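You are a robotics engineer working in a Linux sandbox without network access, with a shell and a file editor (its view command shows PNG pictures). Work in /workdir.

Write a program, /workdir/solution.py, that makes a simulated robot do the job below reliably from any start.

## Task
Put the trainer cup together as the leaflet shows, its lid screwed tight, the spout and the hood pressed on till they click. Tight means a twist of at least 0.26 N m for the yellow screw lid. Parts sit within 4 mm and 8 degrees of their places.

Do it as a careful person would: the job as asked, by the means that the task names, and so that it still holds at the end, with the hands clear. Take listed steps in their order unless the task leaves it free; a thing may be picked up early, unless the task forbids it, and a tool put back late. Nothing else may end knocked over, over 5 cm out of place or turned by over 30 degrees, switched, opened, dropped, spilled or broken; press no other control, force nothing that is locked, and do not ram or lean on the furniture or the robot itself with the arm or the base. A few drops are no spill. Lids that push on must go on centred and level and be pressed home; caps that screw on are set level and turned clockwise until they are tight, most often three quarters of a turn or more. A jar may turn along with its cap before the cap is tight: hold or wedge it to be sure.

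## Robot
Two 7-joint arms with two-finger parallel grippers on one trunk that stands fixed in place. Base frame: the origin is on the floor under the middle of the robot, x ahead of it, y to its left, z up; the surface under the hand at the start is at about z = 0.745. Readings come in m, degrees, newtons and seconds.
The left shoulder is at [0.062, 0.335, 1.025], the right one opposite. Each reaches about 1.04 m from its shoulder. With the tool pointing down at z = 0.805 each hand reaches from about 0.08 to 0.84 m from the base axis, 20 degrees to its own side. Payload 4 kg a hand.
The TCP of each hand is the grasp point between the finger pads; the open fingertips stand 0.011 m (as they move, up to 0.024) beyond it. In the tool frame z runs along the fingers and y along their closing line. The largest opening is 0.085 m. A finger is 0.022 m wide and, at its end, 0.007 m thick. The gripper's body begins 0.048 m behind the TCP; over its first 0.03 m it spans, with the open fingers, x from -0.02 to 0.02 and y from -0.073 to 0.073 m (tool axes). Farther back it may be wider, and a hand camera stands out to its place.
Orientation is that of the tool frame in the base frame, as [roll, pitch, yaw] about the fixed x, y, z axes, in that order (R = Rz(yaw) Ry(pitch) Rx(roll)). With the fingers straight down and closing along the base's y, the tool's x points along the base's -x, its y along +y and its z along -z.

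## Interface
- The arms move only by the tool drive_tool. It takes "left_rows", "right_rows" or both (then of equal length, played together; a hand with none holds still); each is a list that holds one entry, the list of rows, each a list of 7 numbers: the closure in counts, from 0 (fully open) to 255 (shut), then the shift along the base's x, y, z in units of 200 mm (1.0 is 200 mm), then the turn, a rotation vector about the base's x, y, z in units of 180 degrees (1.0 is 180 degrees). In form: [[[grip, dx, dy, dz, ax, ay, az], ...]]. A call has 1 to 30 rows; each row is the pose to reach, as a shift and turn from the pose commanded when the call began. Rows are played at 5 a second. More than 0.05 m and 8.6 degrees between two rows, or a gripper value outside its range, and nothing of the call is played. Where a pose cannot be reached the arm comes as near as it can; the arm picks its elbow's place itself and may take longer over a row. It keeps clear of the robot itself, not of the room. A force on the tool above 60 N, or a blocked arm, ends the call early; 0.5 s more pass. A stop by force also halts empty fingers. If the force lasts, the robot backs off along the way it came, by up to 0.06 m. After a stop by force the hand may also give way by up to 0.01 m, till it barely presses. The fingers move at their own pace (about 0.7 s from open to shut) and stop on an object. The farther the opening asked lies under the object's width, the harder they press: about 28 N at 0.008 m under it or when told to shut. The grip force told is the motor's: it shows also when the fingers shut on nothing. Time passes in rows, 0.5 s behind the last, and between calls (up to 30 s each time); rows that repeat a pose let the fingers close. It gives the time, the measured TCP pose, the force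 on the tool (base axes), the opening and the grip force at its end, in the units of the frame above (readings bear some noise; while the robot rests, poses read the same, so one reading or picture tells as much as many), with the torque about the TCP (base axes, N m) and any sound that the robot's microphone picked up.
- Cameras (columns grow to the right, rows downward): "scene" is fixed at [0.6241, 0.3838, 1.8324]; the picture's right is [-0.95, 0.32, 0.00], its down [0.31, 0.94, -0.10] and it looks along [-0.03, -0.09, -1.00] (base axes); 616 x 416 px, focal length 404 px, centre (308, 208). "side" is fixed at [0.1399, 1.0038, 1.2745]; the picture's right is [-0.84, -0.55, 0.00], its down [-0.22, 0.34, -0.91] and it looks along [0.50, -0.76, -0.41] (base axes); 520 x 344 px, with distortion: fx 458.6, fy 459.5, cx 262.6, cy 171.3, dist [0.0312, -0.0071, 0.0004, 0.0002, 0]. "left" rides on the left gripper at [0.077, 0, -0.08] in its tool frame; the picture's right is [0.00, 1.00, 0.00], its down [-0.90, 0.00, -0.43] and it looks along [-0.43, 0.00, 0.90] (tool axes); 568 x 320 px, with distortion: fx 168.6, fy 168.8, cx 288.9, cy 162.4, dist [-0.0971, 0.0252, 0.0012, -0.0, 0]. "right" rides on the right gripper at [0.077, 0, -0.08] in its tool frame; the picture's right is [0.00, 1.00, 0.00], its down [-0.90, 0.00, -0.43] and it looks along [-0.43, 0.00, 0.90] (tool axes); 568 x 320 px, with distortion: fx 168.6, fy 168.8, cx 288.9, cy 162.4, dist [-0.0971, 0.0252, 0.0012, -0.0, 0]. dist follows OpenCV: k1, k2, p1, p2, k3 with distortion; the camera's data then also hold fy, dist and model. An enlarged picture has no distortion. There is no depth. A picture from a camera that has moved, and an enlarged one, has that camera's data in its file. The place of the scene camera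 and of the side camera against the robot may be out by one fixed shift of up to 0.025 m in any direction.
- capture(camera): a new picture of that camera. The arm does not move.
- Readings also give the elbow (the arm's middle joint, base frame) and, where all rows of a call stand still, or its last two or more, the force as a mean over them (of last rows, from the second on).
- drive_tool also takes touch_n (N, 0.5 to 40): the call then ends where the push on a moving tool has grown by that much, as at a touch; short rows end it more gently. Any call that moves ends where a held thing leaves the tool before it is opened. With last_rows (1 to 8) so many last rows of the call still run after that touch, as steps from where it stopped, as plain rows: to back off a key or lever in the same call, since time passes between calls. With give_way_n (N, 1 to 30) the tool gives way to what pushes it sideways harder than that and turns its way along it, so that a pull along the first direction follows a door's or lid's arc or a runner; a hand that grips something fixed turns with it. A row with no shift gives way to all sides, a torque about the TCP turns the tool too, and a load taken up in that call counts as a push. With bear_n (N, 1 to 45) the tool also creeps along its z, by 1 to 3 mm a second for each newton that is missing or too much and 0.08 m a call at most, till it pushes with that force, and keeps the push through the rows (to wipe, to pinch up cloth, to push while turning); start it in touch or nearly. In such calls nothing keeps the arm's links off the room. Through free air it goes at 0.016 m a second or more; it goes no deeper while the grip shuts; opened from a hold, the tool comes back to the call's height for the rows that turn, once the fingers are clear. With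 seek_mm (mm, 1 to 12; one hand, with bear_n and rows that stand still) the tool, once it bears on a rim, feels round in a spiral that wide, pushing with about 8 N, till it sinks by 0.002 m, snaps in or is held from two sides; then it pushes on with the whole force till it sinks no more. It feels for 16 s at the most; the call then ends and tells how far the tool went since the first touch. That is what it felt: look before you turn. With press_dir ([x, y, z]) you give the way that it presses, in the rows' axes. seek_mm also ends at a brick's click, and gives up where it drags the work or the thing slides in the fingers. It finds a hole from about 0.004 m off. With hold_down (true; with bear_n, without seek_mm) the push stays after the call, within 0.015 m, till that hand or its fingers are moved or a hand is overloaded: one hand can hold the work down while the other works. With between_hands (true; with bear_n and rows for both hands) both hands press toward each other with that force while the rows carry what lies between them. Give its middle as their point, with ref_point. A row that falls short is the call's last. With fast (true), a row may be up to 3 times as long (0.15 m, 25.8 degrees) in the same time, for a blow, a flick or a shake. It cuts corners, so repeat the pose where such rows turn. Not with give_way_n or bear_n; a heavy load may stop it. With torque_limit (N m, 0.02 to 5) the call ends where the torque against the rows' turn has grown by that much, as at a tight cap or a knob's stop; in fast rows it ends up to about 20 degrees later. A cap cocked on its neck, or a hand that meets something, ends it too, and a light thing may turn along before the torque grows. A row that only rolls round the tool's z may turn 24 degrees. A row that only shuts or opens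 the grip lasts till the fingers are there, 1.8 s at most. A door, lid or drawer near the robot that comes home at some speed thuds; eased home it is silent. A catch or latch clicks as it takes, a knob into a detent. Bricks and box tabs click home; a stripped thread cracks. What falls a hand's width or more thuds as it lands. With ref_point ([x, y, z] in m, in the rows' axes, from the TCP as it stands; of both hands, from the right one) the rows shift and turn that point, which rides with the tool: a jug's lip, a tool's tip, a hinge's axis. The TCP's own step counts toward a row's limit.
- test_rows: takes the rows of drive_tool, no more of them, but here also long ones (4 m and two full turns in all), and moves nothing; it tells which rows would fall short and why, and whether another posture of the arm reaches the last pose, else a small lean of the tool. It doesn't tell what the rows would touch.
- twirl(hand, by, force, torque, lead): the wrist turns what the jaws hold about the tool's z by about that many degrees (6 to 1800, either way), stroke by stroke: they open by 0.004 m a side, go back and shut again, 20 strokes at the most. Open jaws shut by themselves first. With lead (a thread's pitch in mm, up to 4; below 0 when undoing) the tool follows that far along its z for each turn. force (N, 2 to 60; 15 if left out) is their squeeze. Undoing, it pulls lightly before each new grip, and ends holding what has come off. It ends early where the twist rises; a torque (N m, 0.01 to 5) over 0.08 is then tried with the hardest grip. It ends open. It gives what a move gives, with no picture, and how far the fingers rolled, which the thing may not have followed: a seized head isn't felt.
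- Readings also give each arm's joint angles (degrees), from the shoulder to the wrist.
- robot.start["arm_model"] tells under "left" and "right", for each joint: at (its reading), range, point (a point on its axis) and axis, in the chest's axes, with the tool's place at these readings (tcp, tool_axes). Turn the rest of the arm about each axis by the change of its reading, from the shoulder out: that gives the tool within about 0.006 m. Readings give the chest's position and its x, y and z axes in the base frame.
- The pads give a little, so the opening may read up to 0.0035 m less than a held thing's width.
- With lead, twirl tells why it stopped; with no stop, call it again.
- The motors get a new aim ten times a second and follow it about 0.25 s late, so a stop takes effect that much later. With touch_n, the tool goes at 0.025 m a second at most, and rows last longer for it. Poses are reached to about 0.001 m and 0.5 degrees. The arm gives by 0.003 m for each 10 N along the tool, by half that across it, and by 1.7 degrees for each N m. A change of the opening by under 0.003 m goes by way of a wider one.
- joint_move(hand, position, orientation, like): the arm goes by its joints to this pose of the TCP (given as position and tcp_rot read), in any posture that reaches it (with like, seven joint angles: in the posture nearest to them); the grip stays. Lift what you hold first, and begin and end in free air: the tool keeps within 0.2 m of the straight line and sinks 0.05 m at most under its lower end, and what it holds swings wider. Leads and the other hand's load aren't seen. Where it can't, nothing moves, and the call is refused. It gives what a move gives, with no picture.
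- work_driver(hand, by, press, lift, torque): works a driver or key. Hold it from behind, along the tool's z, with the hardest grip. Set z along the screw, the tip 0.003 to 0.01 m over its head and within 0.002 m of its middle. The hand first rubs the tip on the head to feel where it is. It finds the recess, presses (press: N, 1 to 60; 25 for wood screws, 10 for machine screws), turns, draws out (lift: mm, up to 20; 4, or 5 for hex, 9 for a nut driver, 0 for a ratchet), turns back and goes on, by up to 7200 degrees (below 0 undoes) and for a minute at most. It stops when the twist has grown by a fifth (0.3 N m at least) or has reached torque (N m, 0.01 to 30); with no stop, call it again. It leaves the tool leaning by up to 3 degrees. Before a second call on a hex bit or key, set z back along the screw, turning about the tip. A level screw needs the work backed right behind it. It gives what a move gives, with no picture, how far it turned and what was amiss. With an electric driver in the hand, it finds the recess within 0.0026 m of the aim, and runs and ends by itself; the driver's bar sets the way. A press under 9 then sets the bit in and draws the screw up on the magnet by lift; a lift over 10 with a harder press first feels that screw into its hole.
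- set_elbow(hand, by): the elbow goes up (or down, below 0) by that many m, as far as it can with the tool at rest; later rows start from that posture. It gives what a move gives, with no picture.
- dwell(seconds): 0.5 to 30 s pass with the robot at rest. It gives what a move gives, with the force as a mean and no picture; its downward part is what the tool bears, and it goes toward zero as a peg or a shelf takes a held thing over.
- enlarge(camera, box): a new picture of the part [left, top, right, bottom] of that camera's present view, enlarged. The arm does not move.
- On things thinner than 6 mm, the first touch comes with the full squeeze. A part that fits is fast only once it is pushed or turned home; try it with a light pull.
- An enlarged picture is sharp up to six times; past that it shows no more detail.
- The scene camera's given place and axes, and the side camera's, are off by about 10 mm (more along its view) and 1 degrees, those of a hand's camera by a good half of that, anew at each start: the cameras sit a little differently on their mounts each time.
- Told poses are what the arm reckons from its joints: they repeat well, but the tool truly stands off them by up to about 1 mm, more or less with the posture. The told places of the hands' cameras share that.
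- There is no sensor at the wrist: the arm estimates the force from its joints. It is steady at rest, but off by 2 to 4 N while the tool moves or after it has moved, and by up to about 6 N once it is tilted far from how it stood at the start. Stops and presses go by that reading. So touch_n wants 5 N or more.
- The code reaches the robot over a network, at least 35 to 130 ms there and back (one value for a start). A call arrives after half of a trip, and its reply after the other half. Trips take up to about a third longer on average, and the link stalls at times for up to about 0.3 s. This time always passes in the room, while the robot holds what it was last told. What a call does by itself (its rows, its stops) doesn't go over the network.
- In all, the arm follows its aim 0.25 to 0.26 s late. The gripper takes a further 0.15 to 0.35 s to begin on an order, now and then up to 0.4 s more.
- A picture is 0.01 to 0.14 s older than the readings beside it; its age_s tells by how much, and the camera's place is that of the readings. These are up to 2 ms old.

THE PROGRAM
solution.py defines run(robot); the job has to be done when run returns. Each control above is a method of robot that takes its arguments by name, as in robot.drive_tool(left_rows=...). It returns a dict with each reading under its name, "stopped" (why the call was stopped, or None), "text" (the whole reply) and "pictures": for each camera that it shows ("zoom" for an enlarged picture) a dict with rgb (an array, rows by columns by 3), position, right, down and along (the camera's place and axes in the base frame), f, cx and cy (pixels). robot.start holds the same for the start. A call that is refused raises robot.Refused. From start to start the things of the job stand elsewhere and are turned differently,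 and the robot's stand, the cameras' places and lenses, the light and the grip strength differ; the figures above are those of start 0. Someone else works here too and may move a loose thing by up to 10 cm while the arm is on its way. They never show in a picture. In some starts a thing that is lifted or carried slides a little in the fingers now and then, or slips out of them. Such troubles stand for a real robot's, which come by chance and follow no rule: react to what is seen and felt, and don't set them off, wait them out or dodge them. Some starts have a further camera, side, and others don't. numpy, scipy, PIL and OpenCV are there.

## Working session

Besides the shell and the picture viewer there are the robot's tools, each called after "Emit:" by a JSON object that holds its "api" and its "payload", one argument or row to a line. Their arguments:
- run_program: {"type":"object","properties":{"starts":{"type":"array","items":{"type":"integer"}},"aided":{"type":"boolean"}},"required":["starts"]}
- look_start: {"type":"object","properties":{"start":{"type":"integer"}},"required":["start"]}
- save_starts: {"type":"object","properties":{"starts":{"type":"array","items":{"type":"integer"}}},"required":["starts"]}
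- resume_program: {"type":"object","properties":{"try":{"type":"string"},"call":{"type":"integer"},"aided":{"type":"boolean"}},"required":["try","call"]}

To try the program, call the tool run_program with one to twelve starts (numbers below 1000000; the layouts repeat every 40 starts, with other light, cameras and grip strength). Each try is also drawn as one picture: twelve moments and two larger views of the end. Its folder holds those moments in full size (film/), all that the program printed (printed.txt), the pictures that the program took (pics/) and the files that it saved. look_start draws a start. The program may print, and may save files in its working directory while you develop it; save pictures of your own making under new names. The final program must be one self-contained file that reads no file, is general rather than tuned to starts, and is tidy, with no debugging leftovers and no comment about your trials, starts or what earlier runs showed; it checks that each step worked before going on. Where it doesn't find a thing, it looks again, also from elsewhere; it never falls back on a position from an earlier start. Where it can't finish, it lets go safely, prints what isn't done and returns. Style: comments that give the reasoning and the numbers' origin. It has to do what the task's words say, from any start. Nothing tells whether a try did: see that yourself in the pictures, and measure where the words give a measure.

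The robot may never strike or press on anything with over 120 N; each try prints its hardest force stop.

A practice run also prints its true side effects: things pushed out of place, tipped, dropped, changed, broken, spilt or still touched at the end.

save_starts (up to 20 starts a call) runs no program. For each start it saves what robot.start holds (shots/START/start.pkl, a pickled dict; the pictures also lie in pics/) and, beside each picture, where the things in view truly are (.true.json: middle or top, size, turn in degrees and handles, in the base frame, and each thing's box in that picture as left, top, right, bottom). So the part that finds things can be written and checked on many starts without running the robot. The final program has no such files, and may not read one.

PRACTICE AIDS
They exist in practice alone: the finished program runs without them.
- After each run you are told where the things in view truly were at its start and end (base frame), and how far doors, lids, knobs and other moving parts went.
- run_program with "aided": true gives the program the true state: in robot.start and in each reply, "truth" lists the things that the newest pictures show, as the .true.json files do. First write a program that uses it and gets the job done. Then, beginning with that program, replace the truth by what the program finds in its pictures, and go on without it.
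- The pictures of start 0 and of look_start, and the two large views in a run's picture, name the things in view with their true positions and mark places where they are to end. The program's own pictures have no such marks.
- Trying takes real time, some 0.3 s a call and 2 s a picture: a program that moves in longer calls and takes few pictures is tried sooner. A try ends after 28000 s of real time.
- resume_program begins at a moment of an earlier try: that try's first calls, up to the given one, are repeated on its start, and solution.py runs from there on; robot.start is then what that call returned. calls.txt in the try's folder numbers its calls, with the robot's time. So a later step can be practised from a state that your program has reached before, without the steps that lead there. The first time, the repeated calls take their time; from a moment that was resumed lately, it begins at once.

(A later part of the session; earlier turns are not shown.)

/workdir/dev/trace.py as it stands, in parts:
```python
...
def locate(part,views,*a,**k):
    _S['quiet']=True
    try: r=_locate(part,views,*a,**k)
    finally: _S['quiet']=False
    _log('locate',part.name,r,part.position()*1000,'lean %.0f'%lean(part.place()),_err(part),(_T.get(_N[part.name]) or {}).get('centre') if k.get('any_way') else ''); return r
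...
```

```bash
cd /workdir; cat > dev/sum.sh <<'E'
#!/bin/bash
# condensed trace: sum.sh RUN [from-regex]
grep -v -e "cam \[" -e " tq " -e "twist" -e "< plan_grip" -e "> plan_grip" /workdir/runs/$1/trace.txt | awk "/${2:-.}/{p=1} p" | sed -e 's/  */ /g' -e 's/\[ /[/g' | cut -c1-${W:-170}
E
chmod +x dev/sum.sh; W=230 dev/sum.sh 035_start115 "FORCED DROP screw" | head -75
```

```text
 663.4 #358 FORCED DROP screw lid [297.8 219.7 929.6]
 663.4 #358 ! offer Trouble('the left hand was stopped (forced drop of screw lid)')
 663.4 #358 ! join Trouble('the left hand was stopped (forced drop of screw lid)')
 663.4 #358 > recover
 663.4 #358 > withdraw
 664.6 #359 . drive l 3 [297.9 219.2 949.9] o48.8 g0 F [-0.9 1.1 -2.2] q [14 2 -10 125 0 54 -24] 
 665.8 #360 . drive l 3 [297.6 219.6 1039.7] o48.8 g0 F [-0.9 1.5 -1.1] q [13 -5 -10 112 -2 72 -22] 
 667.6 #361 . joint l 0 [480.2 400.9 1039.6] o48.8 g0 F [-0.6 1.5 -2.3] q [-9 17 1 87 0 76 0] 
 667.6 #361 > park_right
 670.4 #362 . drive r 11 [399.9 -50.8 1000.6] o68.5 g0 F [-2.4 -0.6 0.7] q [-18 40 -18 126 100 -70 -17] el [31. -42. 135.] 
 678.0 #363 . joint r 0 [320. -350.2 999.6] o68.5 g0 F [-0.5 0.5 -0.2] q [-14 -3 -8 118 -1 64 36] el [4. -33. 144.] 
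 678.0 #363 > find_cup
 680.8 #364 . drive l 11 [353.3 239.7 1044.7] o48.8 g0 F [-0.2 2.8 -1. ] q [6 -5 -12 112 2 65 -19] 
 680.8 #367 FIT 54 ri0.62 ri0.82
 680.8 #367 cup [278.6 210. 745. ] lean 0.0 err[0.6 1. 0. ] tilt 0.0/0 yaw -1.0/-2.0 
 680.8 #367 FIT 55 ri0.62 ri0.81
 680.8 #367 cup [278.6 210. 745. ] lean 0.0 err[0.6 1. 0. ] tilt 0.0/0 yaw -1.0/-2.0 
 680.8 #367 FIT 56 ri0.62 ri0.81
 680.8 #367 cup [278.6 210. 745. ] lean 0.0 err[0.6 1. 0. ] tilt 0.0/0 yaw -1.0/-2.0 
 680.8 #367 FIT 57 ri0.60 ri0.82
 680.8 #367 cup [278.6 210. 745. ] lean 0.0 err[0.6 1. 0. ] tilt 0.0/0 yaw -0.9/-2.0 
 680.8 #367 FIT 58 ri0.60 ri0.81
 680.8 #367 cup [278.6 210. 745. ] lean 0.0 err[0.6 1. 0. ] tilt 0.0/0 yaw -1.0/-2.0 
 680.8 #367 FIT 59 ri0.62 ri0.82
 680.8 #367 cup [278.6 210. 745. ] lean 0.0 err[0.6 1. 0. ] tilt 0.0/0 yaw -0.9/-2.0 
 680.8 #367 FIT 60 ri0.67 ri0.43
 680.8 #367 cup [278.9 210.1 745. ] lean 0.0 err[0.9 1.1 0. ] tilt 0.0/0 yaw -13.5/-2.0 
 680.8 #367 FIT 61 ri0.69 ri0.27
 680.8 #367 cup [277.4 209.4 745. ] lean 0.0 err[-0.6 0.4 0. ] tilt 0.0/0 yaw 31.2/-2.0 
 680.8 #367 FIT 62 ri0.82 ri0.12
 680.8 #367 cup [280.2 208.7 745. ] lean 0.0 err[2.2 -0.3 0. ] tilt 0.0/0 yaw -60.5/-2.0 
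 680.8 #367 FIT 63 ri0.72 ri0.23
 680.8 #367 cup [276.9 208.9 745. ] lean 0.0 err[-1.1 -0.1 0. ] tilt 0.0/0 yaw 47.3/-2.0 
 680.8 #367 FIT 64 ri0.82 ri0.11
 680.8 #367 cup [280.2 208.7 745. ] lean 0.0 err[2.2 -0.3 0. ] tilt 0.0/0 yaw -64.5/-2.0 
 680.8 #367 FIT 65 ri0.72 ri0.23
 680.8 #367 cup [276.9 208.8 745. ] lean 0.0 err[-1.1 -0.2 0. ] tilt 0.0/0 yaw 49.1/-2.0 
 680.8 #367 FIT 66 ri0.77 ri0.21
 680.8 #367 cup [276.8 208.1 745. ] lean 0.0 err[-1.2 -0.9 0. ] tilt 0.0/0 yaw 63.9/-2.0 
 680.8 #367 < find_cup True
 680.8 #367 > join screw lid
 680.8 #367 > pick screw lid
 680.8 #367 > search screw lid
 680.8 #367 > park_right
 684.2 #368 . drive l 7 [353.5 232.5 1044.4] o48.8 g0 F [-0.5 1.4 -1.2] q [7 -3 -15 111 4 66 -39] 
 687.6 #371 . drive l 13 [311.1 185.8 1044.3] o48.8 g0 F [1. 3. -1.5] q [14 -7 -11 114 -5 66 22] 
 687.6 #373 locate screw lid True [389.9 302.8 794. ] lean 172 err[-2. -11. 4.3] tilt 171.7/159 [0.392, 0.317, 0.768]
 687.6 #373 > examine screw lid
 692.7 #374 . drive l 15 [358.2 248.8 1044.3] o48.8 g0 F [-1.2 1. -0.6] q [9 3 2 104 -8 76 115] 
 696.4 #376 . drive l 15 [439.9 263.9 1045. ] o48.8 g0 F [-0.8 1.4 -1.3] q [12 6 7 101 -6 66 37] 
 700.1 #378 . drive l 15 [438.9 347.4 1044.6] o48.8 g0 F [-0.9 1.1 -2.1] q [14 6 14 102 4 66 -42] 
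 703.8 #380 . drive l 15 [356.7 360.3 1044.3] o48.8 g0 F [-0.5 2.2 0.2] q [18 2 17 105 7 77 -122] 
 703.8 #381 locate screw lid True [383.8 304.9 789.6] lean 157 err[-4.4 -8.1 0.3] tilt 157.2/159 [0.393, 0.32, 0.769]
 703.8 #381 < examine np.True_
 703.8 #381 > turn_over screw lid
 703.8 #381 > plan_side_grip screw lid
 703.8 #381 < plan_side_grip [6. -10. 13.] b-60 t105
 711.3 #382 . drive l 20 [401.8 370.6 998.2] o72.8 g0 F [-0.3 0.3 -1.9] q [68 -38 67 133 31 34 12] 
 715.5 #383 . drive l 18 [429.9 377.3 837.5] o72.8 g0 F [2.3 -1.1 0.8] q [118 -95 85 83 43 102 94] 
 715.5 #384 FIT 67 li0.73
 715.5 #384 screw lid [382.5 303. 789.6] lean 157.2 err[-1.9 -1.9 4.3] tilt 157.2/172 
 716.8 #385 . drive l 3 [410.6 349.9 812.6] o72.8 g0 F [2.7 0.4 -1. ] q [116 -97 87 91 45 96 91] 
 719.9 #386 . drive l 12 {'touch_n': 6} [390.3 316.1 782.3] o72.8 g0 F [1.4 1. 0.8] q [116 -101 89 97 48 89 88] 
 721.5 #387 . drive l 2 [390.3 316.1 782.3] o58.9 g19 F [1.6 1.1 0.8] q [116 -101 89 97 48 89 88] 
 722.5 #388 . drive l 2 [390.6 316.2 802.2] o58.9 g18 F [0.5 -0.1 -1.3] q [116 -99 88 98 46 90 86] 
 722.5 #388 > set_down screw lid
 722.5 #388 > choose_spot screw lid
 722.5 #388 < choose_spot [347. 78. 785.] b-120 t15
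 727.5 #389 . drive l 19 [365.3 98.8 810.9] o58.9 g18 F [0.5 2.2 -0.6] q [175 -67 96 117 73 82 11] ['left hand out of reach, approached as far as the arm can: row 15 (row 15: joint 1 at its end (1 is at the shoulder); short by 0.0
 727.5 #389 ! set_down Trouble('the left arm fell short')
 727.5 #389 ! turn_over Trouble('the left arm fell short')
 727.5 #389 ! pick Trouble('the left arm fell short')
 727.5 #389 ! join Trouble('the left arm fell short')
 727.5 #389 > recover
 727.5 #389 > withdraw
```

```bash
cd /workdir && cat > dev/ev.sh <<'E'
#!/bin/bash
# events only
grep -E "FORCED|\! |turn_over|plan_side_grip \[|choose_spot \[|> join|> search|< examine|locate.*\] *$|REFUSED|< close_on|< sits|find_cup [TF]" /workdir/runs/$1/trace.txt | grep -v -E "\! +(join|pick|offer|turn_over|place_cup|recover|stand) " | sed -e 's/  */ /g' -e 's/\[ /[/g' | cut -c1-${W:-150}
E
chmod +x dev/ev.sh; for r in 115 116; do echo == $r; dev/ev.sh 035_start$r; done
```

```text
== 115
 43.2 #22 < close_on True
 47.6 #24 FORCED DROP cup [376.1 285. 881.7]
 51.9 #27 > search cup
 57.5 #33 locate cup True [403.3 309.1 745. ] lean 0 err[1.3 2.1 0. ] tilt 0.1/0 yaw -0.0/-124.0 [0.402, 0.307, 0.799]
 73.2 #41 locate cup True [402.2 308.5 745.2] lean 0 err[0.5 1.9 0.2] tilt 0.5/0 yaw -0.0/-124.0 [0.402, 0.307, 0.799]
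 73.2 #41 < examine np.True_
 86.6 #49 < close_on True
 117.1 #61 > join handle ring
 158.1 #86 < close_on True
 164.9 #88 FORCED DROP handle ring [319.7 255.3 895.8]
 182.9 #97 < find_cup True
 182.9 #97 > join handle ring
 194.3 #100 > search handle ring
 210.1 #108 locate handle ring True [332.4 269.3 745.5] lean 1 err[1.2 1.4 0.7] tilt 0.5/0 yaw 156.9/157.0 [0.331, 0.268, 0.773]
 226.7 #116 locate handle ring True [331.9 269.6 745.1] lean 0 err[0.9 1.6 0.3] tilt 0.1/0 yaw 157.1/157.0 [0.331, 0.268, 0.773]
 226.7 #116 < examine np.True_
 239.6 #124 < close_on True
 262.6 #140 < sits np.True_
 262.6 #140 > join fruit basket
 272.9 #148 < close_on True
 277.2 #150 FORCED DROP fruit basket [573.1 530.9 846.1]
 295.0 #159 < find_cup True
 295.0 #159 > join fruit basket
 295.0 #159 > search fruit basket
 302.5 #165 locate fruit basket True [579.8 536.6 748. ] lean 0 err[0.8 1.6 -0.5] tilt 0.0/0 [0.579, 0.535, 0.78]
 318.3 #173 locate fruit basket True [579.5 536.4 747.9] lean 0 err[0.4 1.5 -0.6] tilt 0.2/0 [0.579, 0.535, 0.78]
 318.3 #173 < examine np.True_
 331.4 #181 < close_on True
 360.2 #196 < sits True
 360.2 #196 > join straw
 372.6 #205 < close_on True
 381.0 #207 FORCED DROP straw [309.3 229.2 1013.4]
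 398.4 #216 < find_cup True
 398.4 #216 > join straw
 398.4 #216 > search straw
 404.2 #222 locate straw True [320.7 241.2 749. ] lean 0 err[1.8 1.1 4.5] tilt 0.1/0 [0.319, 0.24, 0.809]
 424.6 #230 locate straw True [320. 241.9 749. ] lean 0 err[0.7 1.8 4.5] tilt 0.3/0 [0.319, 0.24, 0.809]
 424.6 #230 < examine np.True_
 442.3 #238 < close_on True
 468.6 #252 < sits True
 468.6 #252 > join seal ring
 483.9 #262 < close_on False
 496.3 #272 < close_on True
 500.1 #274 FORCED DROP seal ring [666.4 44.2 801.1]
 519.0 #283 < find_cup True
 519.0 #283 > join seal ring
 519.0 #283 > search seal ring
 526.2 #289 locate seal ring True [681.8 19.9 754.9] lean 38 err[0.5 0.9 1.7] tilt 37.6/30 [0.685, 0.019, 0.758]
 542.1 #297 locate seal ring True [682.8 20.2 752.8] lean 31 err[0.8 1.3 -0.1] tilt 30.5/30 [0.685, 0.019, 0.758]
 542.1 #297 < examine np.True_
 542.1 #297 > turn_over seal ring
 542.1 #297 < plan_side_grip [-12. 0. 14.] b0 t60
 556.0 #303 < choose_spot [368. 29. 764.] b0 t60
 581.8 #310 < turn_over False
 581.8 #310 > search seal ring
 588.8 #316 locate seal ring True [380.4 28.9 760.4] lean 174 err[0.8 0.8 3.5] tilt 174.1/0 [0.379, 0.028, 0.751]
 604.9 #324 locate seal ring True [379.9 29.1 745.1] lean 0 err[0.9 1.1 0.1] tilt 0.4/0 [0.379, 0.028, 0.751]
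 604.9 #324 < examine np.True_
 619.1 #333 < close_on True
 643.9 #347 < sits True
 643.9 #347 > join screw lid
 655.4 #356 < close_on True
 663.4 #358 FORCED DROP screw lid [297.8 219.7 929.6]
 680.8 #367 < find_cup True
 680.8 #367 > join screw lid
 680.8 #367 > search screw lid
 687.6 #373 locate screw lid True [389.9 302.8 794. ] lean 172 err[-2. -11. 4.3] tilt 171.7/159 [0.392, 0.317, 0.768]
 703.8 #381 locate screw lid True [383.8 304.9 789.6] lean 157 err[-4.4 -8.1 0.3] tilt 157.2/159 [0.393, 0.32, 0.769]
 703.8 #381 < examine np.True_
 703.8 #381 > turn_over screw lid
 703.8 #381 < plan_side_grip [6. -10. 13.] b-60 t105
 722.5 #388 < choose_spot [347. 78. 785.] b-120 t15
 727.5 #389 ! set_down Trouble('the left arm fell short')
 730.3 #391 REFUSED joint_move it found no way there; nothing moved
 730.3 #391 ! withdraw Refused('it found no way there; nothing moved')
 732.3 #393 REFUSED joint_move it found no way there; nothing moved
 732.3 #393 ! withdraw Refused('it found no way there; nothing moved')
 734.4 #395 REFUSED joint_move it found no way there; nothing moved
 734.4 #395 ! withdraw Refused('it found no way there; nothing moved')
 736.4 #397 REFUSED joint_move it found no way there; nothing moved
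 736.4 #397 ! withdraw Refused('it found no way there; nothing moved')
== 116
 40.5 #20 < close_on False
 53.0 #32 < close_on True
 60.9 #34 FORCED DROP cup [317.4 213. 882.4]
 65.8 #37 > search cup
 72.0 #43 locate cup True [358.4 217.7 745.1] lean 0 err[1.6 0.7 0.1] tilt 0.2/0 yaw -0.0/124.0 [0.357, 0.217, 0.799]
 87.8 #51 locate cup True [357.7 217.8 745.1] lean 0 err[0.8 0.9 0.1] tilt 0.1/0 yaw -0.0/124.0 [0.357, 0.217, 0.799]
 87.8 #51 < examine np.True_
 101.4 #59 < close_on True
 109.3 #63 > search cup
 115.5 #69 locate cup True [307.3 210.2 745.1] lean 0 err[1.5 0.1 0.1] tilt 0.1/0 yaw 0.0/139.0 [0.306, 0.21, 0.799]
 131.3 #77 locate cup True [306.7 210.5 745. ] lean 0 err[0.7 0.6 0. ] tilt 0.0/0 yaw -0.0/139.0 [0.306, 0.21, 0.799]
 131.3 #77 < examine np.True_
 145.3 #85 < close_on True
 175.0 #97 > join handle ring
 206.2 #117 < close_on True
 217.2 #120 FORCED DROP handle ring [319.1 284.8 910. ]
 233.5 #128 < find_cup True
 233.5 #128 > join handle ring
 246.1 #131 > search handle ring
 262.0 #139 locate handle ring True [322.7 295.8 745.4] lean 1 err[1.4 0.2 0.6] tilt 1.0/0 yaw 14.8/15.0 [0.321, 0.296, 0.773]
 278.6 #147 locate handle ring True [322.3 296.4 745.1] lean 0 err[1.2 0.4 0.2] tilt 0.2/0 yaw 14.7/15.0 [0.321, 0.296, 0.773]
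 278.6 #147 < examine np.True_
 291.0 #155 < close_on True
 314.3 #171 < sits np.True_
 314.3 #171 > join fruit basket
 324.8 #179 < close_on True
 333.7 #181 FORCED DROP fruit basket [281.6 208.8 949.3]
 352.2 #190 < find_cup True
 352.2 #190 > join fruit basket
 365.9 #195 < sits True
 365.9 #195 > join straw
 378.4 #204 < close_on True
 384.4 #206 FORCED DROP straw [460.3 413.8 907.4]
 401.6 #215 < find_cup True
 401.6 #215 > join straw
 401.6 #215 > search straw
 408.4 #221 locate straw True [483.8 429.1 749. ] lean 0 err[0.9 -0. 4.5] tilt 0.1/0 [0.483, 0.429, 0.809]
 429.5 #229 locate straw False [483.8 429.1 749. ] lean 0 err[0.9 -0. 4.5] tilt 0.1/0 [0.483, 0.429, 0.809]
 429.5 #229 < examine False
 453.9 #244 locate straw True [429.2 209.3 789.7] lean 108 err[-55.8 -281.2 -38.8] tilt 107.7/0 [0.483, 0.429, 0.809]
 482.1 #252 locate straw False [429.2 209.3 789.7] lean 108 err[-55.8 -281.2 -38.8] tilt 107.7/0 [0.483, 0.429, 0.809]
 482.1 #252 < examine False
 500.7 #264 locate straw True [386.3 209.5 786.8] lean 107 err[-41.9 -247.6 -41.4] tilt 107.3/0 [0.483, 0.429, 0.809]
 525.5 #272 locate straw False [386.3 209.5 786.8] lean 107 err[-41.9 -247.6 -41.4] tilt 107.3/0 [0.483, 0.429, 0.809]
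 525.5 #272 < examine False
 525.5 #272 ! search Trouble('the straw is nowhere to be seen')
 543.8 #279 < find_cup True
 543.8 #279 > join straw
 543.8 #279 > search straw
 549.8 #285 locate straw True [484.3 427.8 749. ] lean 0 err[1. -1.4 4.5] tilt 0.3/0 [0.483, 0.429, 0.809]
 570.0 #293 locate straw False [484.3 427.8 749. ] lean 0 err[1. -1.4 4.5] tilt 0.3/0 [0.483, 0.429, 0.809]
 570.0 #293 < examine False
 594.4 #308 locate straw True [453.7 216.3 789.7] lean 109 err[-44.7 -271.8 -39.9] tilt 108.7/0 [0.483, 0.429, 0.809]
 623.2 #316 locate straw False [453.7 216.3 789.7] lean 109 err[-44.7 -271.8 -39.9] tilt 108.7/0 [0.483, 0.429, 0.809]
 623.2 #316 < examine False
 642.1 #328 locate straw True [373.6 190.9 775.7] lean 100 err[-47.2 -250.9 -44.6] tilt 100.1/0 [0.483, 0.429, 0.809]
 667.5 #336 locate straw False [373.6 190.9 775.7] lean 100 err[-47.2 -250.9 -44.6] tilt 100.1/0 [0.483, 0.429, 0.809]
 667.5 #336 < examine False
 667.5 #336 ! search Trouble('the straw is nowhere to be seen')
 686.5 #343 < find_cup True
 686.5 #343 > join straw
 686.5 #343 > search straw
 692.5 #349 locate straw True [484.2 427.3 749. ] lean 0 err[1. -1.8 4.5] tilt 0.2/0 [0.483, 0.429, 0.809]
 713.4 #357 locate straw False [484.2 427.3 749. ] lean 0 err[1. -1.8 4.5] tilt 0.2/0 [0.483, 0.429, 0.809]
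 713.4 #357 < examine False
 738.2 #372 locate straw True [454.6 341.6 772.3] lean 100 err[35. -87.6 -48.2] tilt 100.3/0 [0.483, 0.429, 0.809]
 767.5 #380 locate straw True [483.4 429.8 749. ] lean 0 err[0.2 0.8 4.5] tilt 0.2/0 [0.483, 0.429, 0.809]
 767.5 #380 < examine np.True_
 784.8 #388 < close_on True
 813.6 #402 < sits True
 813.6 #402 > join seal ring
 827.2 #412 < close_on True
 832.1 #414 FORCED DROP seal ring [415.9 194.4 806.2]
 850.4 #423 < find_cup True
 850.4 #423 > join seal ring
 850.4 #423 > search seal ring
 856.4 #429 locate seal ring True [446.6 172.4 760. ] lean 172 err[0.8 0.4 3.1] tilt 172.4/0 [0.445, 0.172, 0.751]
 872.4 #437 locate seal ring True [446. 172.6 745.1] lean 0 err[0.9 0.5 0.1] tilt 0.5/0 [0.445, 0.172, 0.751]
 872.4 #437 < examine np.True_
 886.7 #445 < close_on True
 911.4 #459 < sits True
 911.4 #459 > join screw lid
 921.6 #467 < close_on True
 927.7 #469 FORCED DROP screw lid [339.9 247.9 915.8]
 945.9 #478 < find_cup True
 945.9 #478 > join screw lid
 945.9 #478 > search screw lid
 951.8 #484 locate screw lid True [396. 274.7 774.7] lean 91 err[0.6 1. -0.6] tilt 90.8/90 [0.405, 0.254, 0.775]
 968.0 #492 locate screw lid True [395.6 274.7 774.3] lean 90 err[0.4 1. -0.5] tilt 89.5/90 [0.405, 0.254, 0.775]
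 968.0 #492 < examine np.True_
 968.0 #492 > turn_over screw lid
 968.0 #492 < plan_side_grip [2. 10. 10.] b-100 t120
 985.2 #499 < choose_spot [398. 105. 783.] b40 t30
 990.4 #500 ! set_down Trouble('the left arm fell short')
 993.3 #502 REFUSED joint_move it found no way there; nothing moved
 993.3 #502 ! withdraw Refused('it found no way there; nothing moved')
 995.4 #504 REFUSED joint_move it found no way there; nothing moved
 995.4 #504 ! withdraw Refused('it found no way there; nothing moved')
 997.4 #506 REFUSED joint_move it found no way there; nothing moved
 997.4 #506 ! withdraw Refused('it found no way there; nothing moved')
 999.5 #508 REFUSED joint_move it found no way there; nothing moved
 999.5 #508 ! withdraw Refused('it found no way there; nothing moved')grep: warning: stray \ before !
grep: warning: stray \ before !
grep: warning: stray \ before !
grep: warning: stray \ before !
```

```bash
cd /workdir && sed -i 's/\\! /! /g' dev/ev.sh; for r in 117 120; do echo == $r; dev/ev.sh 035_start$r | grep -v -e "< close_on True" -e "< examine np.True" -e "find_cup True" -e "> search" | sed -e 's/locate //' -e 's/yaw.*\[/[/'; done
```

```text
== 117
 48.0 #25 FORCED DROP cup [456.4 340. 883.1]
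 56.8 #34 cup True [484.4 357.5 745.1] lean 0 err[0.6 -1.5 0.1] tilt 0.2/0 [0.484, 0.359, 0.799]
 72.5 #42 cup True [483.9 357.6 745.7] lean 0 err[-0.1 -1.4 0.7] tilt 0.0/0 [0.484, 0.359, 0.799]
 117.3 #63 > join handle ring
 142.8 #80 FORCED DROP handle ring [484.6 534.6 836.2]
 161.0 #89 > join handle ring
 189.5 #100 handle ring True [509.2 572.1 748.8] lean 0 err[1.1 -1.1 -0. ] tilt 0.4/0 [0.508, 0.573, 0.777]
 206.1 #108 handle ring True [508.9 571.3 748.3] lean 0 err[0.8 -1.7 -0.5] tilt 0.2/0 [0.508, 0.573, 0.777]
 247.1 #133 < sits np.True_
 247.1 #133 > join fruit basket
 262.8 #143 FORCED DROP fruit basket [297.5 256.7 941. ]
 280.1 #152 > join fruit basket
 285.7 #158 fruit basket True [277.7 303. 765.7] lean 87 err[-0.2 -1.2 0.6] tilt 86.6/85 [0.26, 0.33, 0.767]
 301.1 #166 fruit basket True [277. 302.1 763.7] lean 84 err[-0.6 -2. 0.2] tilt 83.6/85 [0.26, 0.33, 0.767]
 301.1 #166 > turn_over fruit basket
 301.1 #166 < plan_side_grip [-5. 15. 28.] b110 t90
 316.9 #173 < choose_spot [462. 363. 782.] b-120 t5
 336.3 #180 < turn_over False
 341.6 #186 fruit basket True [450.6 338.6 764.8] lean 85 err[0.5 -1.3 0.3] tilt 85.3/85 [0.466, 0.367, 0.767]
 357.1 #194 fruit basket True [449.9 338.2 765.7] lean 87 err[-0. -1.8 0.6] tilt 86.6/85 [0.466, 0.367, 0.767]
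 357.1 #194 > turn_over fruit basket
 357.1 #194 < plan_side_grip [2. 13. 36.] b-100 t60
 369.2 #200 < choose_spot [467. 379. 781.] b-100 t60
 390.0 #208 < turn_over False
 395.2 #214 fruit basket True [464.9 364. 745. ] lean 0 err[-0.1 -2. -0.5] tilt 0.0/0 [0.465, 0.366, 0.777]
 411.0 #222 fruit basket True [464.8 363.9 745. ] lean 0 err[-0.2 -2. -0.5] tilt 0.1/0 [0.465, 0.366, 0.777]
 449.4 #244 < sits True
 449.4 #244 > join straw
 468.1 #254 FORCED DROP straw [384.2 323. 907.6]
 485.5 #263 > join straw
 491.4 #269 straw True [404.9 342.9 749. ] lean 0 err[0.9 -1.2 4.5] tilt 0.1/0 [0.404, 0.344, 0.809]
 511.6 #277 straw False [404.9 342.9 749. ] lean 0 err[0.9 -1.2 4.5] tilt 0.1/0 [0.404, 0.344, 0.809]
 511.6 #277 < examine False
 535.3 #292 straw True [454.7 220.1 761. ] lean 94 err[57.1 -187.9 -52.7] tilt 94.2/0 [0.404, 0.344, 0.809]
 563.6 #300 straw False [454.7 220.1 761. ] lean 94 err[57.1 -187.9 -52.7] tilt 94.2/0 [0.404, 0.344, 0.809]
 563.6 #300 < examine False
 582.6 #312 straw False [454.7 220.1 761. ] lean 94 err[57.1 -187.9 -52.7] tilt 94.2/0 [0.404, 0.344, 0.809]
 582.6 #312 ! search Trouble('the straw is nowhere to be seen')
 602.1 #319 > join straw
 608.3 #325 straw True [588.1 92.1 750.1] lean 79 err[121. -247. -46.5] tilt 78.9/0 [0.404, 0.344, 0.809]
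 628.7 #333 straw False [588.1 92.1 750.1] lean 79 err[121. -247. -46.5] tilt 78.9/0 [0.404, 0.344, 0.809]
 628.7 #333 < examine False
 653.9 #348 straw True [332.2 143.6 754.8] lean 88 err[-8.6 -212.9 -51.4] tilt 87.6/0 [0.404, 0.344, 0.809]
 682.2 #356 straw False [332.2 143.6 754.8] lean 88 err[-8.6 -212.9 -51.4] tilt 87.6/0 [0.404, 0.344, 0.809]
 682.2 #356 < examine False
 701.3 #368 straw True [462.1 400.4 773.6] lean 101 err[52.5 119.5 -47.6] tilt 100.9/0 [0.404, 0.344, 0.809]
 727.9 #376 straw False [462.1 400.4 773.6] lean 101 err[52.5 119.5 -47.6] tilt 100.9/0 [0.404, 0.344, 0.809]
 727.9 #376 < examine False
 727.9 #376 ! search Trouble('the straw is nowhere to be seen')
 744.5 #383 > join straw
 751.1 #389 straw True [321.7 345.6 784.9] lean 106 err[-26.3 27.9 -42.3] tilt 106.4/0 [0.404, 0.344, 0.809]
 771.3 #397 straw True [404.7 342.5 749. ] lean 0 err[0.6 -1.3 4.5] tilt 0.2/0 [0.404, 0.344, 0.809]
 817.5 #419 < sits True
 817.5 #419 > join seal ring
 841.5 #431 FORCED DROP seal ring [359.5 195.5 877.1]
 849.1 #438 > join seal ring
 854.7 #444 seal ring True [385.3 187.9 759.9] lean 173 err[-0.4 -0.8 3. ] tilt 172.7/0 [0.385, 0.189, 0.751]
 870.6 #452 seal ring True [384.4 187.6 745.3] lean 1 err[-0.5 -1.4 0.3] tilt 1.0/0 [0.385, 0.189, 0.751]
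 908.8 #474 < sits True
 908.8 #474 > join screw lid
 925.9 #484 FORCED DROP screw lid [289.8 211.2 928.9]
 943.4 #493 > join screw lid
 958.2 #499 < sits np.False_
 985.7 #510 screw lid True [502.5 213.7 748.3] lean 0 err[1.5 -1.3 -0.7] tilt 0.0/0 [0.501, 0.215, 0.771]
1001.5 #518 screw lid True [501.2 213.3 748.3] lean 0 err[0.2 -1.7 -0.7] tilt 0.1/0 [0.501, 0.215, 0.771]
1040.5 #541 < sits True
1156.1 #608 < sits True
1156.1 #608 > join spout
1174.0 #619 FORCED DROP spout [508.5 183.5 814.5]
1191.7 #628 > join spout
1199.1 #634 spout True [542.7 171.1 781.4] lean 173 err[2.8 -0.8 -3.5] tilt 173.3/0 [0.542, 0.172, 0.767]
1214.6 #642 spout True [542. 170.9 747.4] lean 0 err[-0. -1.1 -1.6] tilt 0.0/0 [0.542, 0.172, 0.767]
1225.3 #648 < close_on False
1263.8 #675 < sits True
1263.8 #675 > join hood
1284.2 #686 FORCED DROP hood [270.9 208.7 964.1]
1301.7 #695 > join hood
1314.8 #700 < sits np.False_
1344.2 #711 hood True [738.5 283.1 749. ] lean 0 err[345.4 101.1 4. ] tilt 0.0/180 [0.393, 0.182, 0.768]
1360.2 #719 hood False [738.5 283.1 749. ] lean 0 err[345.4 101.1 4. ] tilt 0.0/180 [0.393, 0.182, 0.768]
1360.2 #719 < examine False
1379.6 #734 hood True [371.8 179.8 772.7] lean 90 err[1.8 -1.1 4.6] tilt 90.3/180 [0.393, 0.182, 0.768]
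1395.5 #742 hood True [392. 180.9 791. ] lean 179 err[-0.6 -1. 0. ] tilt 179.2/180 [0.393, 0.182, 0.768]
1395.5 #742 > turn_over hood
1395.5 #742 < plan_side_grip [10. -6. 11.] b-30 t120
1414.0 #749 < choose_spot [373. 76. 784.] b-120 t30
1418.4 #750 ! set_down Trouble('the left arm fell short')
1421.1 #752 REFUSED joint_move it found no way there; nothing moved
1421.1 #752 ! withdraw Refused('it found no way there; nothing moved')
1423.1 #754 REFUSED joint_move it found no way there; nothing moved
1423.1 #754 ! withdraw Refused('it found no way there; nothing moved')
1425.1 #756 REFUSED joint_move it found no way there; nothing moved
1425.1 #756 ! withdraw Refused('it found no way there; nothing moved')
1427.1 #758 REFUSED joint_move it found no way there; nothing moved
1427.1 #758 ! withdraw Refused('it found no way there; nothing moved')
== 120
 47.3 #24 FORCED DROP cup [496.2 264.4 882.6]
 57.5 #33 cup True [528. 264.4 745.1] lean 0 err[1.1 -0.6 0.1] tilt 0.2/0 [0.527, 0.265, 0.799]
 73.8 #41 cup True [527.2 264. 745. ] lean 0 err[0.2 -0.9 0. ] tilt 0.1/0 [0.527, 0.265, 0.799]
 119.2 #61 > join handle ring
 148.7 #78 FORCED DROP handle ring [362.1 245.7 907.6]
 166.9 #87 > join handle ring
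 194.1 #98 handle ring True [342.1 211.5 752.6] lean 66 err[0.5 -0.6 0.2] tilt 65.6/66 [0.351, 0.236, 0.764]
 211.4 #106 handle ring True [342.1 211.6 752.6] lean 66 err[0.5 -0.5 0.1] tilt 65.9/66 [0.351, 0.236, 0.764]
 211.4 #106 > turn_over handle ring
 211.4 #106 < plan_side_grip [56. 15. 42.] b-90 t60
 226.4 #113 < turn_over False
 233.3 #119 handle ring True [348.2 219.6 752.7] lean 66 err[0.3 -0.6 0.2] tilt 66.1/66 [0.355, 0.245, 0.764]
 250.2 #127 handle ring True [348.1 219.6 752.7] lean 66 err[0.2 -0.7 0.1] tilt 66.0/66 [0.355, 0.245, 0.764]
 250.2 #127 > turn_over handle ring
 250.2 #127 < plan_side_grip [56. 15. 42.] b-90 t60
 263.3 #133 < choose_spot [495. 316. 787.] b-100 t60
 287.2 #141 < turn_over False
 292.7 #147 handle ring True [432.4 338.4 752.6] lean 66 err[0.2 -0.4 0.1] tilt 66.0/66 [0.442, 0.315, 0.764]
 310.4 #155 handle ring True [432.4 338.5 752.7] lean 66 err[0.3 -0.2 0.1] tilt 66.0/66 [0.442, 0.315, 0.764]
 310.4 #155 > turn_over handle ring
 310.4 #155 < plan_side_grip [56. 15. 34.] b-90 t60
 327.7 #162 < choose_spot [494. 344. 778.] b-100 t60
 346.0 #169 < turn_over False
 351.5 #175 handle ring True [437.1 339.8 745.2] lean 0 err[1.1 -0.1 0.3] tilt 0.3/0 [0.436, 0.34, 0.773]
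 368.6 #183 handle ring True [436.7 339.9 745.1] lean 0 err[0.6 0. 0.3] tilt 0.2/0 [0.436, 0.34, 0.773]
 406.3 #207 < sits np.True_
 406.3 #207 > join fruit basket
 421.7 #217 FORCED DROP fruit basket [645.6 573.1 845.6]
 439.5 #226 > join fruit basket
 447.3 #232 fruit basket True [670.2 581.1 768.1] lean 85 err[0.8 -0.1 -0.1] tilt 85.0/85 [0.673, 0.55, 0.771]
 463.4 #240 fruit basket True [670. 581.1 767.3] lean 85 err[0.5 -0.1 -0.9] tilt 84.9/85 [0.673, 0.55, 0.771]
 463.4 #240 > turn_over fruit basket
 463.4 #240 < plan_side_grip [3. 15. 28.] b80 t90
 475.4 #246 < choose_spot [490. 502. 782.] b-120 t5
 499.3 #254 < turn_over False
 505.0 #260 fruit basket True [478.3 475.6 765.6] lean 86 err[1.3 -0.4 0.6] tilt 86.2/85 [0.493, 0.503, 0.767]
 521.0 #268 fruit basket True [477.6 475.5 764.4] lean 85 err[0.6 -0.5 0. ] tilt 85.2/85 [0.493, 0.503, 0.767]
 521.0 #268 > turn_over fruit basket
 521.0 #268 < plan_side_grip [-9. 10. 36.] b-50 t60
 533.3 #274 < choose_spot [467. 491. 780.] b-100 t60
 555.0 #282 < turn_over False
 560.7 #288 fruit basket True [465. 478.3 745. ] lean 0 err[0.9 -0.7 -0.5] tilt 0.0/0 [0.464, 0.479, 0.777]
 576.8 #296 fruit basket True [464.5 478.6 745. ] lean 0 err[0.5 -0.4 -0.5] tilt 0.1/0 [0.464, 0.479, 0.777]
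 598.9 #312 > join fruit basket
 605.3 #318 fruit basket True [418.9 420.4 745. ] lean 0 err[0.9 -0.5 -0.5] tilt 0.1/0 [0.418, 0.421, 0.777]
 621.4 #326 fruit basket True [418.5 420.2 745. ] lean 0 err[0.4 -0.8 -0.5] tilt 0.1/0 [0.418, 0.421, 0.777]
 660.9 #348 < sits True
 660.9 #348 > join straw
 678.8 #359 FORCED DROP straw [554.5 353.9 907. ]
 695.7 #368 > join straw
 703.1 #374 straw True [630.7 307.3 755.8] lean 89 err[1.4 -0.2 2.3] tilt 88.6/95 [0.681, 0.346, 0.755]
 723.9 #382 straw True [630.2 307.6 761. ] lean 94 err[0.9 -0.1 1.3] tilt 94.2/95 [0.681, 0.346, 0.755]
 723.9 #382 > turn_over straw
 723.9 #382 < plan_side_grip [4. 21. 117.] b-100 t90
 742.3 #388 < choose_spot [519. 264. 773.] b-60 t5
 745.9 #389 ! set_down Trouble('the left hand was stopped in row 10 (left hand): the held thing left the tool; the commanded pose is now the measured 
 753.8 #396 > join straw
 760.4 #402 straw True [563.3 324.2 758.4] lean 91 err[1.1 -0.4 1.8] tilt 91.5/95 [0.625, 0.339, 0.755]
 781.6 #410 straw True [563.4 324.5 761.2] lean 94 err[1.1 -0.1 1.2] tilt 94.5/95 [0.625, 0.339, 0.755]
 781.6 #410 > turn_over straw
 781.6 #410 < plan_side_grip [-4. 21. 117.] b-80 t90
 800.3 #416 < choose_spot [502. 285. 773.] b-80 t5
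 817.1 #423 < turn_over False
 822.6 #429 straw True [479. 399.9 757.2] lean 90 err[-0.6 -0.6 2. ] tilt 90.2/95 [0.491, 0.337, 0.755]
 843.4 #437 straw True [480.5 400. 761. ] lean 94 err[1.1 -0.3 1.3] tilt 94.2/95 [0.491, 0.337, 0.755]
 843.4 #437 > turn_over straw
 843.4 #437 < plan_side_grip [-4. 22. 122.] b-80 t60
 863.9 #444 < turn_over True
 897.7 #457 REFUSED joint_move it found no way there; nothing moved
 897.7 #457 ! withdraw Refused('it found no way there; nothing moved')
 899.9 #459 REFUSED joint_move it found no way there; nothing moved
 899.9 #459 ! withdraw Refused('it found no way there; nothing moved')
```

```bash
cd /workdir && for r in 118 119; do echo == $r; dev/ev.sh 035_start$r | grep -v -e "< close_on True" -e "< examine np.True" -e "find_cup True" -e "> search" -e "> turn_over" -e "> join" | sed -e 's/locate //' -e 's/yaw.*\[/[/' | awk '/tilt/{k=$3 $4; if(k==last){c++; if(c%2==1){print}; next} else {c=0; last=k; next}} {print}' | cut -c1-125 | head -95; done
```

```text
== 118
 49.0 #24 FORCED DROP cup [486.2 182.5 882.2]
 75.3 #41 cup True [517.9 166.5 745.1] lean 0 err[0.1 -1.4 0.1] tilt 0.2/0 [0.518, 0.168, 0.799]
 156.9 #84 FORCED DROP handle ring [429.1 212. 906.8]
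 190.9 #99 < sits np.False_
 234.6 #125 handle ring True [423.9 203. 755.2] lean 65 err[-0. -1.6 2.9] tilt 65.3/66 [0.427, 0.23, 0.764]
 253.5 #133 < plan_side_grip [56. 17. 29.] b-90 t75
 266.5 #140 < turn_over False
 273.5 #146 handle ring True [422.4 203.7 752.9] lean 66 err[-0.6 -0.8 0.3] tilt 66.3/66 [0.427, 0.23, 0.764]
 289.8 #154 < plan_side_grip [56. 17. 29.] b-90 t75
 301.5 #161 < turn_over False
 308.5 #167 handle ring True [422.7 203.6 752.7] lean 66 err[-0.3 -1. 0.2] tilt 65.9/66 [0.427, 0.23, 0.764]
 324.6 #175 < plan_side_grip [56. 17. 29.] b90 t75
 341.6 #183 < turn_over False
 349.8 #189 handle ring True [422.6 203.7 752.7] lean 66 err[-0.3 -0.9 0.2] tilt 66.1/66 [0.427, 0.23, 0.764]
 366.0 #197 < plan_side_grip [56. 17. 29.] b-90 t75
 379.3 #204 < turn_over False
 386.4 #210 handle ring True [458.9 200.6 754.7] lean 67 err[0.5 -1.6 1.7] tilt 66.9/66 [0.456, 0.228, 0.764]
 403.1 #218 < plan_side_grip [-56. 15. 8.] b-90 t120
 417.1 #225 < turn_over False
 425.5 #231 handle ring True [460.4 204.8 753.4] lean 67 err[-0. -1.4 0.5] tilt 66.7/66 [0.458, 0.232, 0.764]
 441.8 #239 < plan_side_grip [-56. 15. 8.] b-90 t120
 454.8 #246 < turn_over False
 463.0 #252 handle ring True [462.9 205.4 753.5] lean 67 err[0.2 -1.9 0.6] tilt 66.8/66 [0.46, 0.233, 0.764]
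 479.2 #260 < plan_side_grip [-56. 17. 29.] b-90 t75
 492.7 #267 < turn_over False
 547.9 #295 handle ring True [419.7 210.1 752.8] lean 66 err[-1. -2. 0.2] tilt 66.2/66 [0.427, 0.237, 0.764]
 564.3 #303 < plan_side_grip [56. 15. 42.] b-90 t60
 579.0 #310 < turn_over False
 586.0 #316 handle ring True [423.5 220.4 752.7] lean 66 err[-0.2 -1.2 0.2] tilt 66.1/66 [0.428, 0.247, 0.764]
 602.7 #324 < plan_side_grip [56. 15. 42.] b-90 t60
 615.3 #330 < choose_spot [495. 342. 788.] b-100 t60
 638.4 #338 < turn_over False
 643.8 #344 handle ring True [435. 366.1 752.6] lean 66 err[-0.2 -1.6 0.1] tilt 65.9/66 [0.442, 0.343, 0.764]
 662.0 #352 < plan_side_grip [56. 15. 34.] b-90 t60
 679.8 #359 < choose_spot [496. 371. 778.] b-100 t60
 697.9 #366 < turn_over False
 703.3 #372 handle ring True [441.1 368.1 745.3] lean 0 err[-0.1 -1. 0.5] tilt 0.4/0 [0.441, 0.369, 0.773]
 756.5 #404 < sits np.True_
 773.2 #414 FORCED DROP fruit basket [433. 209.5 948.5]
 805.4 #428 < sits True
 825.0 #438 FORCED DROP straw [457.7 231.6 1013.6]
 869.4 #461 straw True [475.2 279.7 761.4] lean 95 err[0.7 -1.1 1.2] tilt 94.6/95 [0.497, 0.341, 0.755]
 869.4 #461 < plan_side_grip [-4. 22. 122.] b-80 t60
 886.9 #467 < turn_over True
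 917.0 #481 < sits True
 930.9 #491 FORCED DROP seal ring [694.9 314.4 797.6]
 972.1 #514 seal ring True [726.5 328. 745.1] lean 1 err[0.6 -1. 0.1] tilt 0.5/0 [0.726, 0.329, 0.751]
 985.4 #521 < close_on False
1024.8 #547 < sits True
1041.9 #557 FORCED DROP screw lid [562. 179.8 815.5]
1081.5 #580 screw lid True [592.2 163.9 790.2] lean 165 err[2.9 -3.3 -5.1] tilt 164.9/15 [0.594, 0.164, 0.774]
1081.5 #580 < plan_side_grip [4. 4. 6.] b-140 t150
1097.2 #587 < choose_spot [504. 83. 781.] b20 t60
1120.3 #594 < turn_over False
1143.1 #608 screw lid True [535.8 92.6 774.3] lean 90 err[0.1 -0.8 -0.7] tilt 90.0/90 [0.515, 0.086, 0.775]
1143.1 #608 < plan_side_grip [3. 10. 22.] b-110 t60
1161.8 #615 < choose_spot [511. 83. 767.] b20 t60
1186.5 #623 < turn_over False
1209.0 #637 screw lid True [520.1 84.5 745.3] lean 0 err[0. -1.6 0.3] tilt 0.2/0 [0.52, 0.086, 0.767]
1248.8 #661 < sits True
1415.5 #776 < sits True
1435.1 #787 FORCED DROP spout [460.6 224.2 942.9]
1474.4 #810 spout True [513.6 238.3 763.3] lean 110 err[-0.1 -0.6 1.1] tilt 110.2/112 [0.529, 0.232, 0.756]
1474.4 #810 < plan_side_grip [0. 21. 14.] b90 t90
1487.5 #816 < choose_spot [520. 309. 780.] b-100 t10
1510.4 #824 < turn_over False
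1532.2 #838 spout True [517. 295.5 763.3] lean 111 err[0.1 -1.9 1. ] tilt 110.6/112 [0.52, 0.314, 0.756]
1532.2 #838 < plan_side_grip [0. 16. 11.] b-90 t75
1544.6 #844 < choose_spot [523. 325. 781.] b-100 t75
1566.7 #852 < turn_over False
1588.1 #866 spout True [533.3 357.8 763.4] lean 111 err[0.1 -1.1 0.9] tilt 111.3/112 [0.538, 0.375, 0.756]
1588.1 #866 < plan_side_grip [0. 16. 11.] b-90 t75
1599.8 #872 < choose_spot [523. 381. 781.] b-100 t75
1616.0 #879 REFUSED joint_move it found no way there; nothing moved
1616.0 #879 ! withdraw Refused('it found no way there; nothing moved')
1616.0 #879 ! set_down Refused('it found no way there; nothing moved')
1649.5 #900 spout True [526.2 366.5 781. ] lean 180 err[0.2 -1.5 0. ] tilt 179.7/0 [0.526, 0.368, 0.763]
1649.5 #900 < plan_side_grip [11. 9. -1.] b40 t120
1654.2 #902 < turn_over False
1678.3 #916 spout True [526.4 366.7 781.1] lean 179 err[0.4 -1.6 0.1] tilt 179.0/0 [0.526, 0.368, 0.763]
1678.3 #916 < plan_side_grip [9. 11. -1.] b50 t120
1683.2 #918 < turn_over False
1707.2 #932 spout True [526.3 366.6 745. ] lean 0 err[0.3 -1.4 0. ] tilt 0.0/0 [0.526, 0.368, 0.763]
1746.1 #956 < sits True
1763.6 #967 FORCED DROP hood [612.5 217.9 806.1]
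1803.9 #990 hood True [642. 197.4 745. ] lean 0 err[0. -1.7 0. ] tilt 0.1/0 [0.642, 0.199, 0.768]
1845.2 #1014 < sits True
== 119
 48.1 #24 FORCED DROP cup [372.3 185.5 882.9]
 74.7 #41 cup True [395.8 178.2 774.7] lean 90 err[-1.8 -0.7 0.2] tilt 90.5/90 [0.344, 0.172, 0.774]
 74.7 #41 < plan_side_grip [-2. 11. 73.] b-80 t75
 94.1 #48 < choose_spot [341. 110. 819.] b20 t75
 121.4 #56 < turn_over False
 143.3 #70 cup True [351.9 113.7 745.1] lean 0 err[-0.2 -0.3 0.1] tilt 0.1/0 [0.352, 0.114, 0.799]
 212.0 #108 FORCED DROP handle ring [278.8 211.6 908.2]
 235.5 #121 < find_cup False
 250.0 #127 < sits np.False_
 295.4 #153 handle ring True [281.1 219.9 756.9] lean 59 err[0.9 6.1 7.3] tilt 59.2/66 [0.28, 0.238, 0.764]
 312.9 #161 < plan_side_grip [-56. 15. 42.] b-90 t60
 327.2 #168 < turn_over False
 334.9 #174 handle ring False [282.1 211.9 752.6] lean 66 err[15.3 4.4 0.1] tilt 66.0/66 [0.264, 0.233, 0.764]
 372.9 #197 handle ring True [268. 208.1 752.6] lean 66 err[-1.2 0.2 0.1] tilt 65.9/66 [0.264, 0.233, 0.764]
 372.9 #197 < plan_side_grip [56. 15. 8.] b-90 t120
 386.9 #204 < turn_over False
 416.9 #225 handle ring True [271.5 212.1 768.5] lean 76 err[5.7 6.8 11.3] tilt 76.0/66 [0.26, 0.232, 0.764]
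 434.6 #233 < plan_side_grip [56. 15. 8.] b-90 t120
 448.1 #240 < turn_over False
 456.0 #246 handle ring False [264. 208.4 752.4] lean 66 err[1.7 1.7 0. ] tilt 65.6/66 [0.258, 0.232, 0.764]
 494.0 #269 handle ring True [261. 206.4 752.5] lean 66 err[-1.3 -0.3 0.1] tilt 65.7/66 [0.258, 0.232, 0.764]
 494.0 #269 < plan_side_grip [56. 15. 8.] b-90 t120
 507.1 #276 < turn_over False
 535.6 #297 handle ring True [263.7 212.6 764.5] lean 78 err[9.4 7.1 6.4] tilt 78.0/66 [0.253, 0.233, 0.764]
 553.4 #305 < plan_side_grip [56. 15. 8.] b-90 t120
 566.8 #312 < turn_over False
 574.5 #318 handle ring False [256.1 208.8 752.6] lean 66 err[3.2 1.3 0.1] tilt 65.9/66 [0.25, 0.233, 0.764]
 612.9 #341 handle ring True [250.6 207. 752.7] lean 65 err[-1.5 -0.5 0.3] tilt 65.5/66 [0.25, 0.233, 0.764]
 612.9 #341 < plan_side_grip [56. 15. 8.] b-90 t120
 626.1 #348 < turn_over False
 649.8 #362 handle ring True [247.6 206.7 752.5] lean 65 err[-1.1 0.2 0.2] tilt 65.3/66 [0.247, 0.232, 0.764]
 649.8 #362 < plan_side_grip [56. 15. 8.] b-90 t120
 663.9 #369 < turn_over False
 736.3 #405 handle ring True [243.8 207.1 752.5] lean 66 err[-1. -0.3 0.1] tilt 65.6/66 [0.244, 0.233, 0.764]
 736.3 #405 < plan_side_grip [56. 15. 8.] b-90 t120
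 751.4 #412 < turn_over False
 775.4 #426 handle ring True [240.4 207.6 752.4] lean 66 err[-0.8 -0.8 0. ] tilt 65.6/66 [0.241, 0.234, 0.764]
 775.4 #426 < plan_side_grip [56. 15. 8.] b-90 t120
 789.1 #433 < turn_over False
 812.8 #447 handle ring True [236.5 207.9 752.7] lean 66 err[-0.3 -0.4 0.1] tilt 66.0/66 [0.237, 0.234, 0.764]
 812.8 #447 < plan_side_grip [56. 15. 8.] b-90 t120
 826.7 #454 < turn_over False
 850.3 #468 handle ring True [232.5 207.9 752.3] lean 66 err[-0.6 -0.5 -0.1] tilt 65.7/66 [0.234, 0.234, 0.764]
 850.3 #468 < plan_side_grip [56. 15. 8.] b-90 t120
 864.2 #475 < turn_over False
 887.7 #489 handle ring True [228.1 208.2 752.4] lean 66 err[-0.3 -0.2 0. ] tilt 65.8/66 [0.23, 0.234, 0.764]
 887.7 #489 < plan_side_grip [56. 15. 8.] b-90 t120
 901.6 #496 < turn_over False
 925.2 #510 handle ring True [224.4 208.8 752.5] lean 66 err[-0.7 0.4 0.1] tilt 65.6/66 [0.227, 0.234, 0.764]
 925.2 #510 < plan_side_grip [56. 15. 8.] b-90 t120
 939.0 #517 < turn_over False
 962.6 #531 handle ring True [220.1 209.7 752.5] lean 66 err[-1. 0.2 0. ] tilt 65.7/66 [0.224, 0.235, 0.764]
 962.6 #531 < plan_side_grip [56. 15. 8.] b-90 t120
 976.8 #538 < turn_over False
1000.4 #552 handle ring True [218. 213.6 758.2] lean 60 err[-0.6 -0.1 11.4] tilt 59.7/61 [0.219, 0.238, 0.761]
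1000.4 #552 < plan_side_grip [56. 17. 21.] b-90 t105
1012.9 #558 < choose_spot [380. 70. 776.] b-120 t39
1017.9 #560 ! set_down Trouble('the left arm fell short')
1028.9 #563 < choose_spot [492. 350. 776.] b-120 t39
1112.4 #602 handle ring True [446.7 382.9 752.9] lean 66 err[-1.2 -0.3 0.2] tilt 66.2/66 [0.435, 0.361, 0.764]
1112.4 #602 < plan_side_grip [56. 15. 34.] b-90 t60
1130.9 #609 < choose_spot [382. 340. 777.] b100 t60
1157.2 #617 < turn_over False
1179.1 #631 handle ring True [435.4 364.4 745.1] lean 0 err[-0.6 -0.5 0.3] tilt 0.3/0 [0.436, 0.365, 0.773]
1220.3 #657 < sits np.True_
1242.3 #668 FORCED DROP fruit basket [264.6 271.1 942.2]
1281.7 #691 fruit basket True [263.8 314.9 764.6] lean 85 err[-1.3 -0.8 0.1] tilt 85.4/85 [0.257, 0.346, 0.767]
1281.7 #691 < plan_side_grip [0. 13. 36.] b-90 t60
1293.5 #697 < choose_spot [439. 380. 783.] b-100 t60
1326.8 #705 < turn_over False
1348.4 #719 fruit basket True [435.8 365.5 745.1] lean 0 err[-0.4 -0.4 -0.4] tilt 0.4/0 [0.436, 0.366, 0.777]
1386.7 #741 < sits True
1407.5 #752 FORCED DROP straw [269.6 246.8 1013.8]
1414.6 #756 REFUSED joint_move it found no way there; nothing moved
1414.6 #756 ! park_right Refused('it found no way there; nothing moved')
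1427.0 #768 < sits np.False_
1474.0 #787 straw True [331. 302.1 761.2] lean 94 err[0. -0. 1.2] tilt 94.4/95 [0.379, 0.345, 0.755]
1474.0 #787 < plan_side_grip [-4. 22. 122.] b-80 t60
1491.4 #793 < turn_over True
1524.7 #808 < sits True
1546.3 #819 FORCED DROP seal ring [276.3 242.2 924.6]
1578.2 #833 < sits np.False_
1620.6 #852 seal ring True [300.7 276. 757.4] lean 179 err[-0.3 -0. 0.4] tilt 179.1/180 [0.301, 0.276, 0.751]
1620.6 #852 < plan_side_grip [4. -5. -11.] b-50 t180
1638.7 #860 < turn_over False
1663.9 #874 seal ring True [300.6 276. 757.3] lean 179 err[-0.4 -0.1 0.3] tilt 179.3/180 [0.301, 0.276, 0.751]
1663.9 #874 < plan_side_grip [4. -5. -11.] b-50 t180
1682.6 #882 < turn_over False
1707.9 #896 seal ring True [300.7 276. 757.2] lean 179 err[-0.3 -0.1 0.2] tilt 179.5/180 [0.301, 0.276, 0.751]
1707.9 #896 < plan_side_grip [7. -1. -11.] b-10 t180
1728.1 #904 < turn_over False
1754.4 #919 seal ring False [327.9 283.8 771.3] lean 79 err[21.1 6.1 21.4] tilt 79.4/180 [0.301, 0.277, 0.751]
1754.4 #919 < examine False
1790.1 #942 seal ring False [340.5 278.3 766.6] lean 71 err[33.9 1.2 17.6] tilt 70.6/180 [0.301, 0.277, 0.751]
1790.1 #942 < examine False
```

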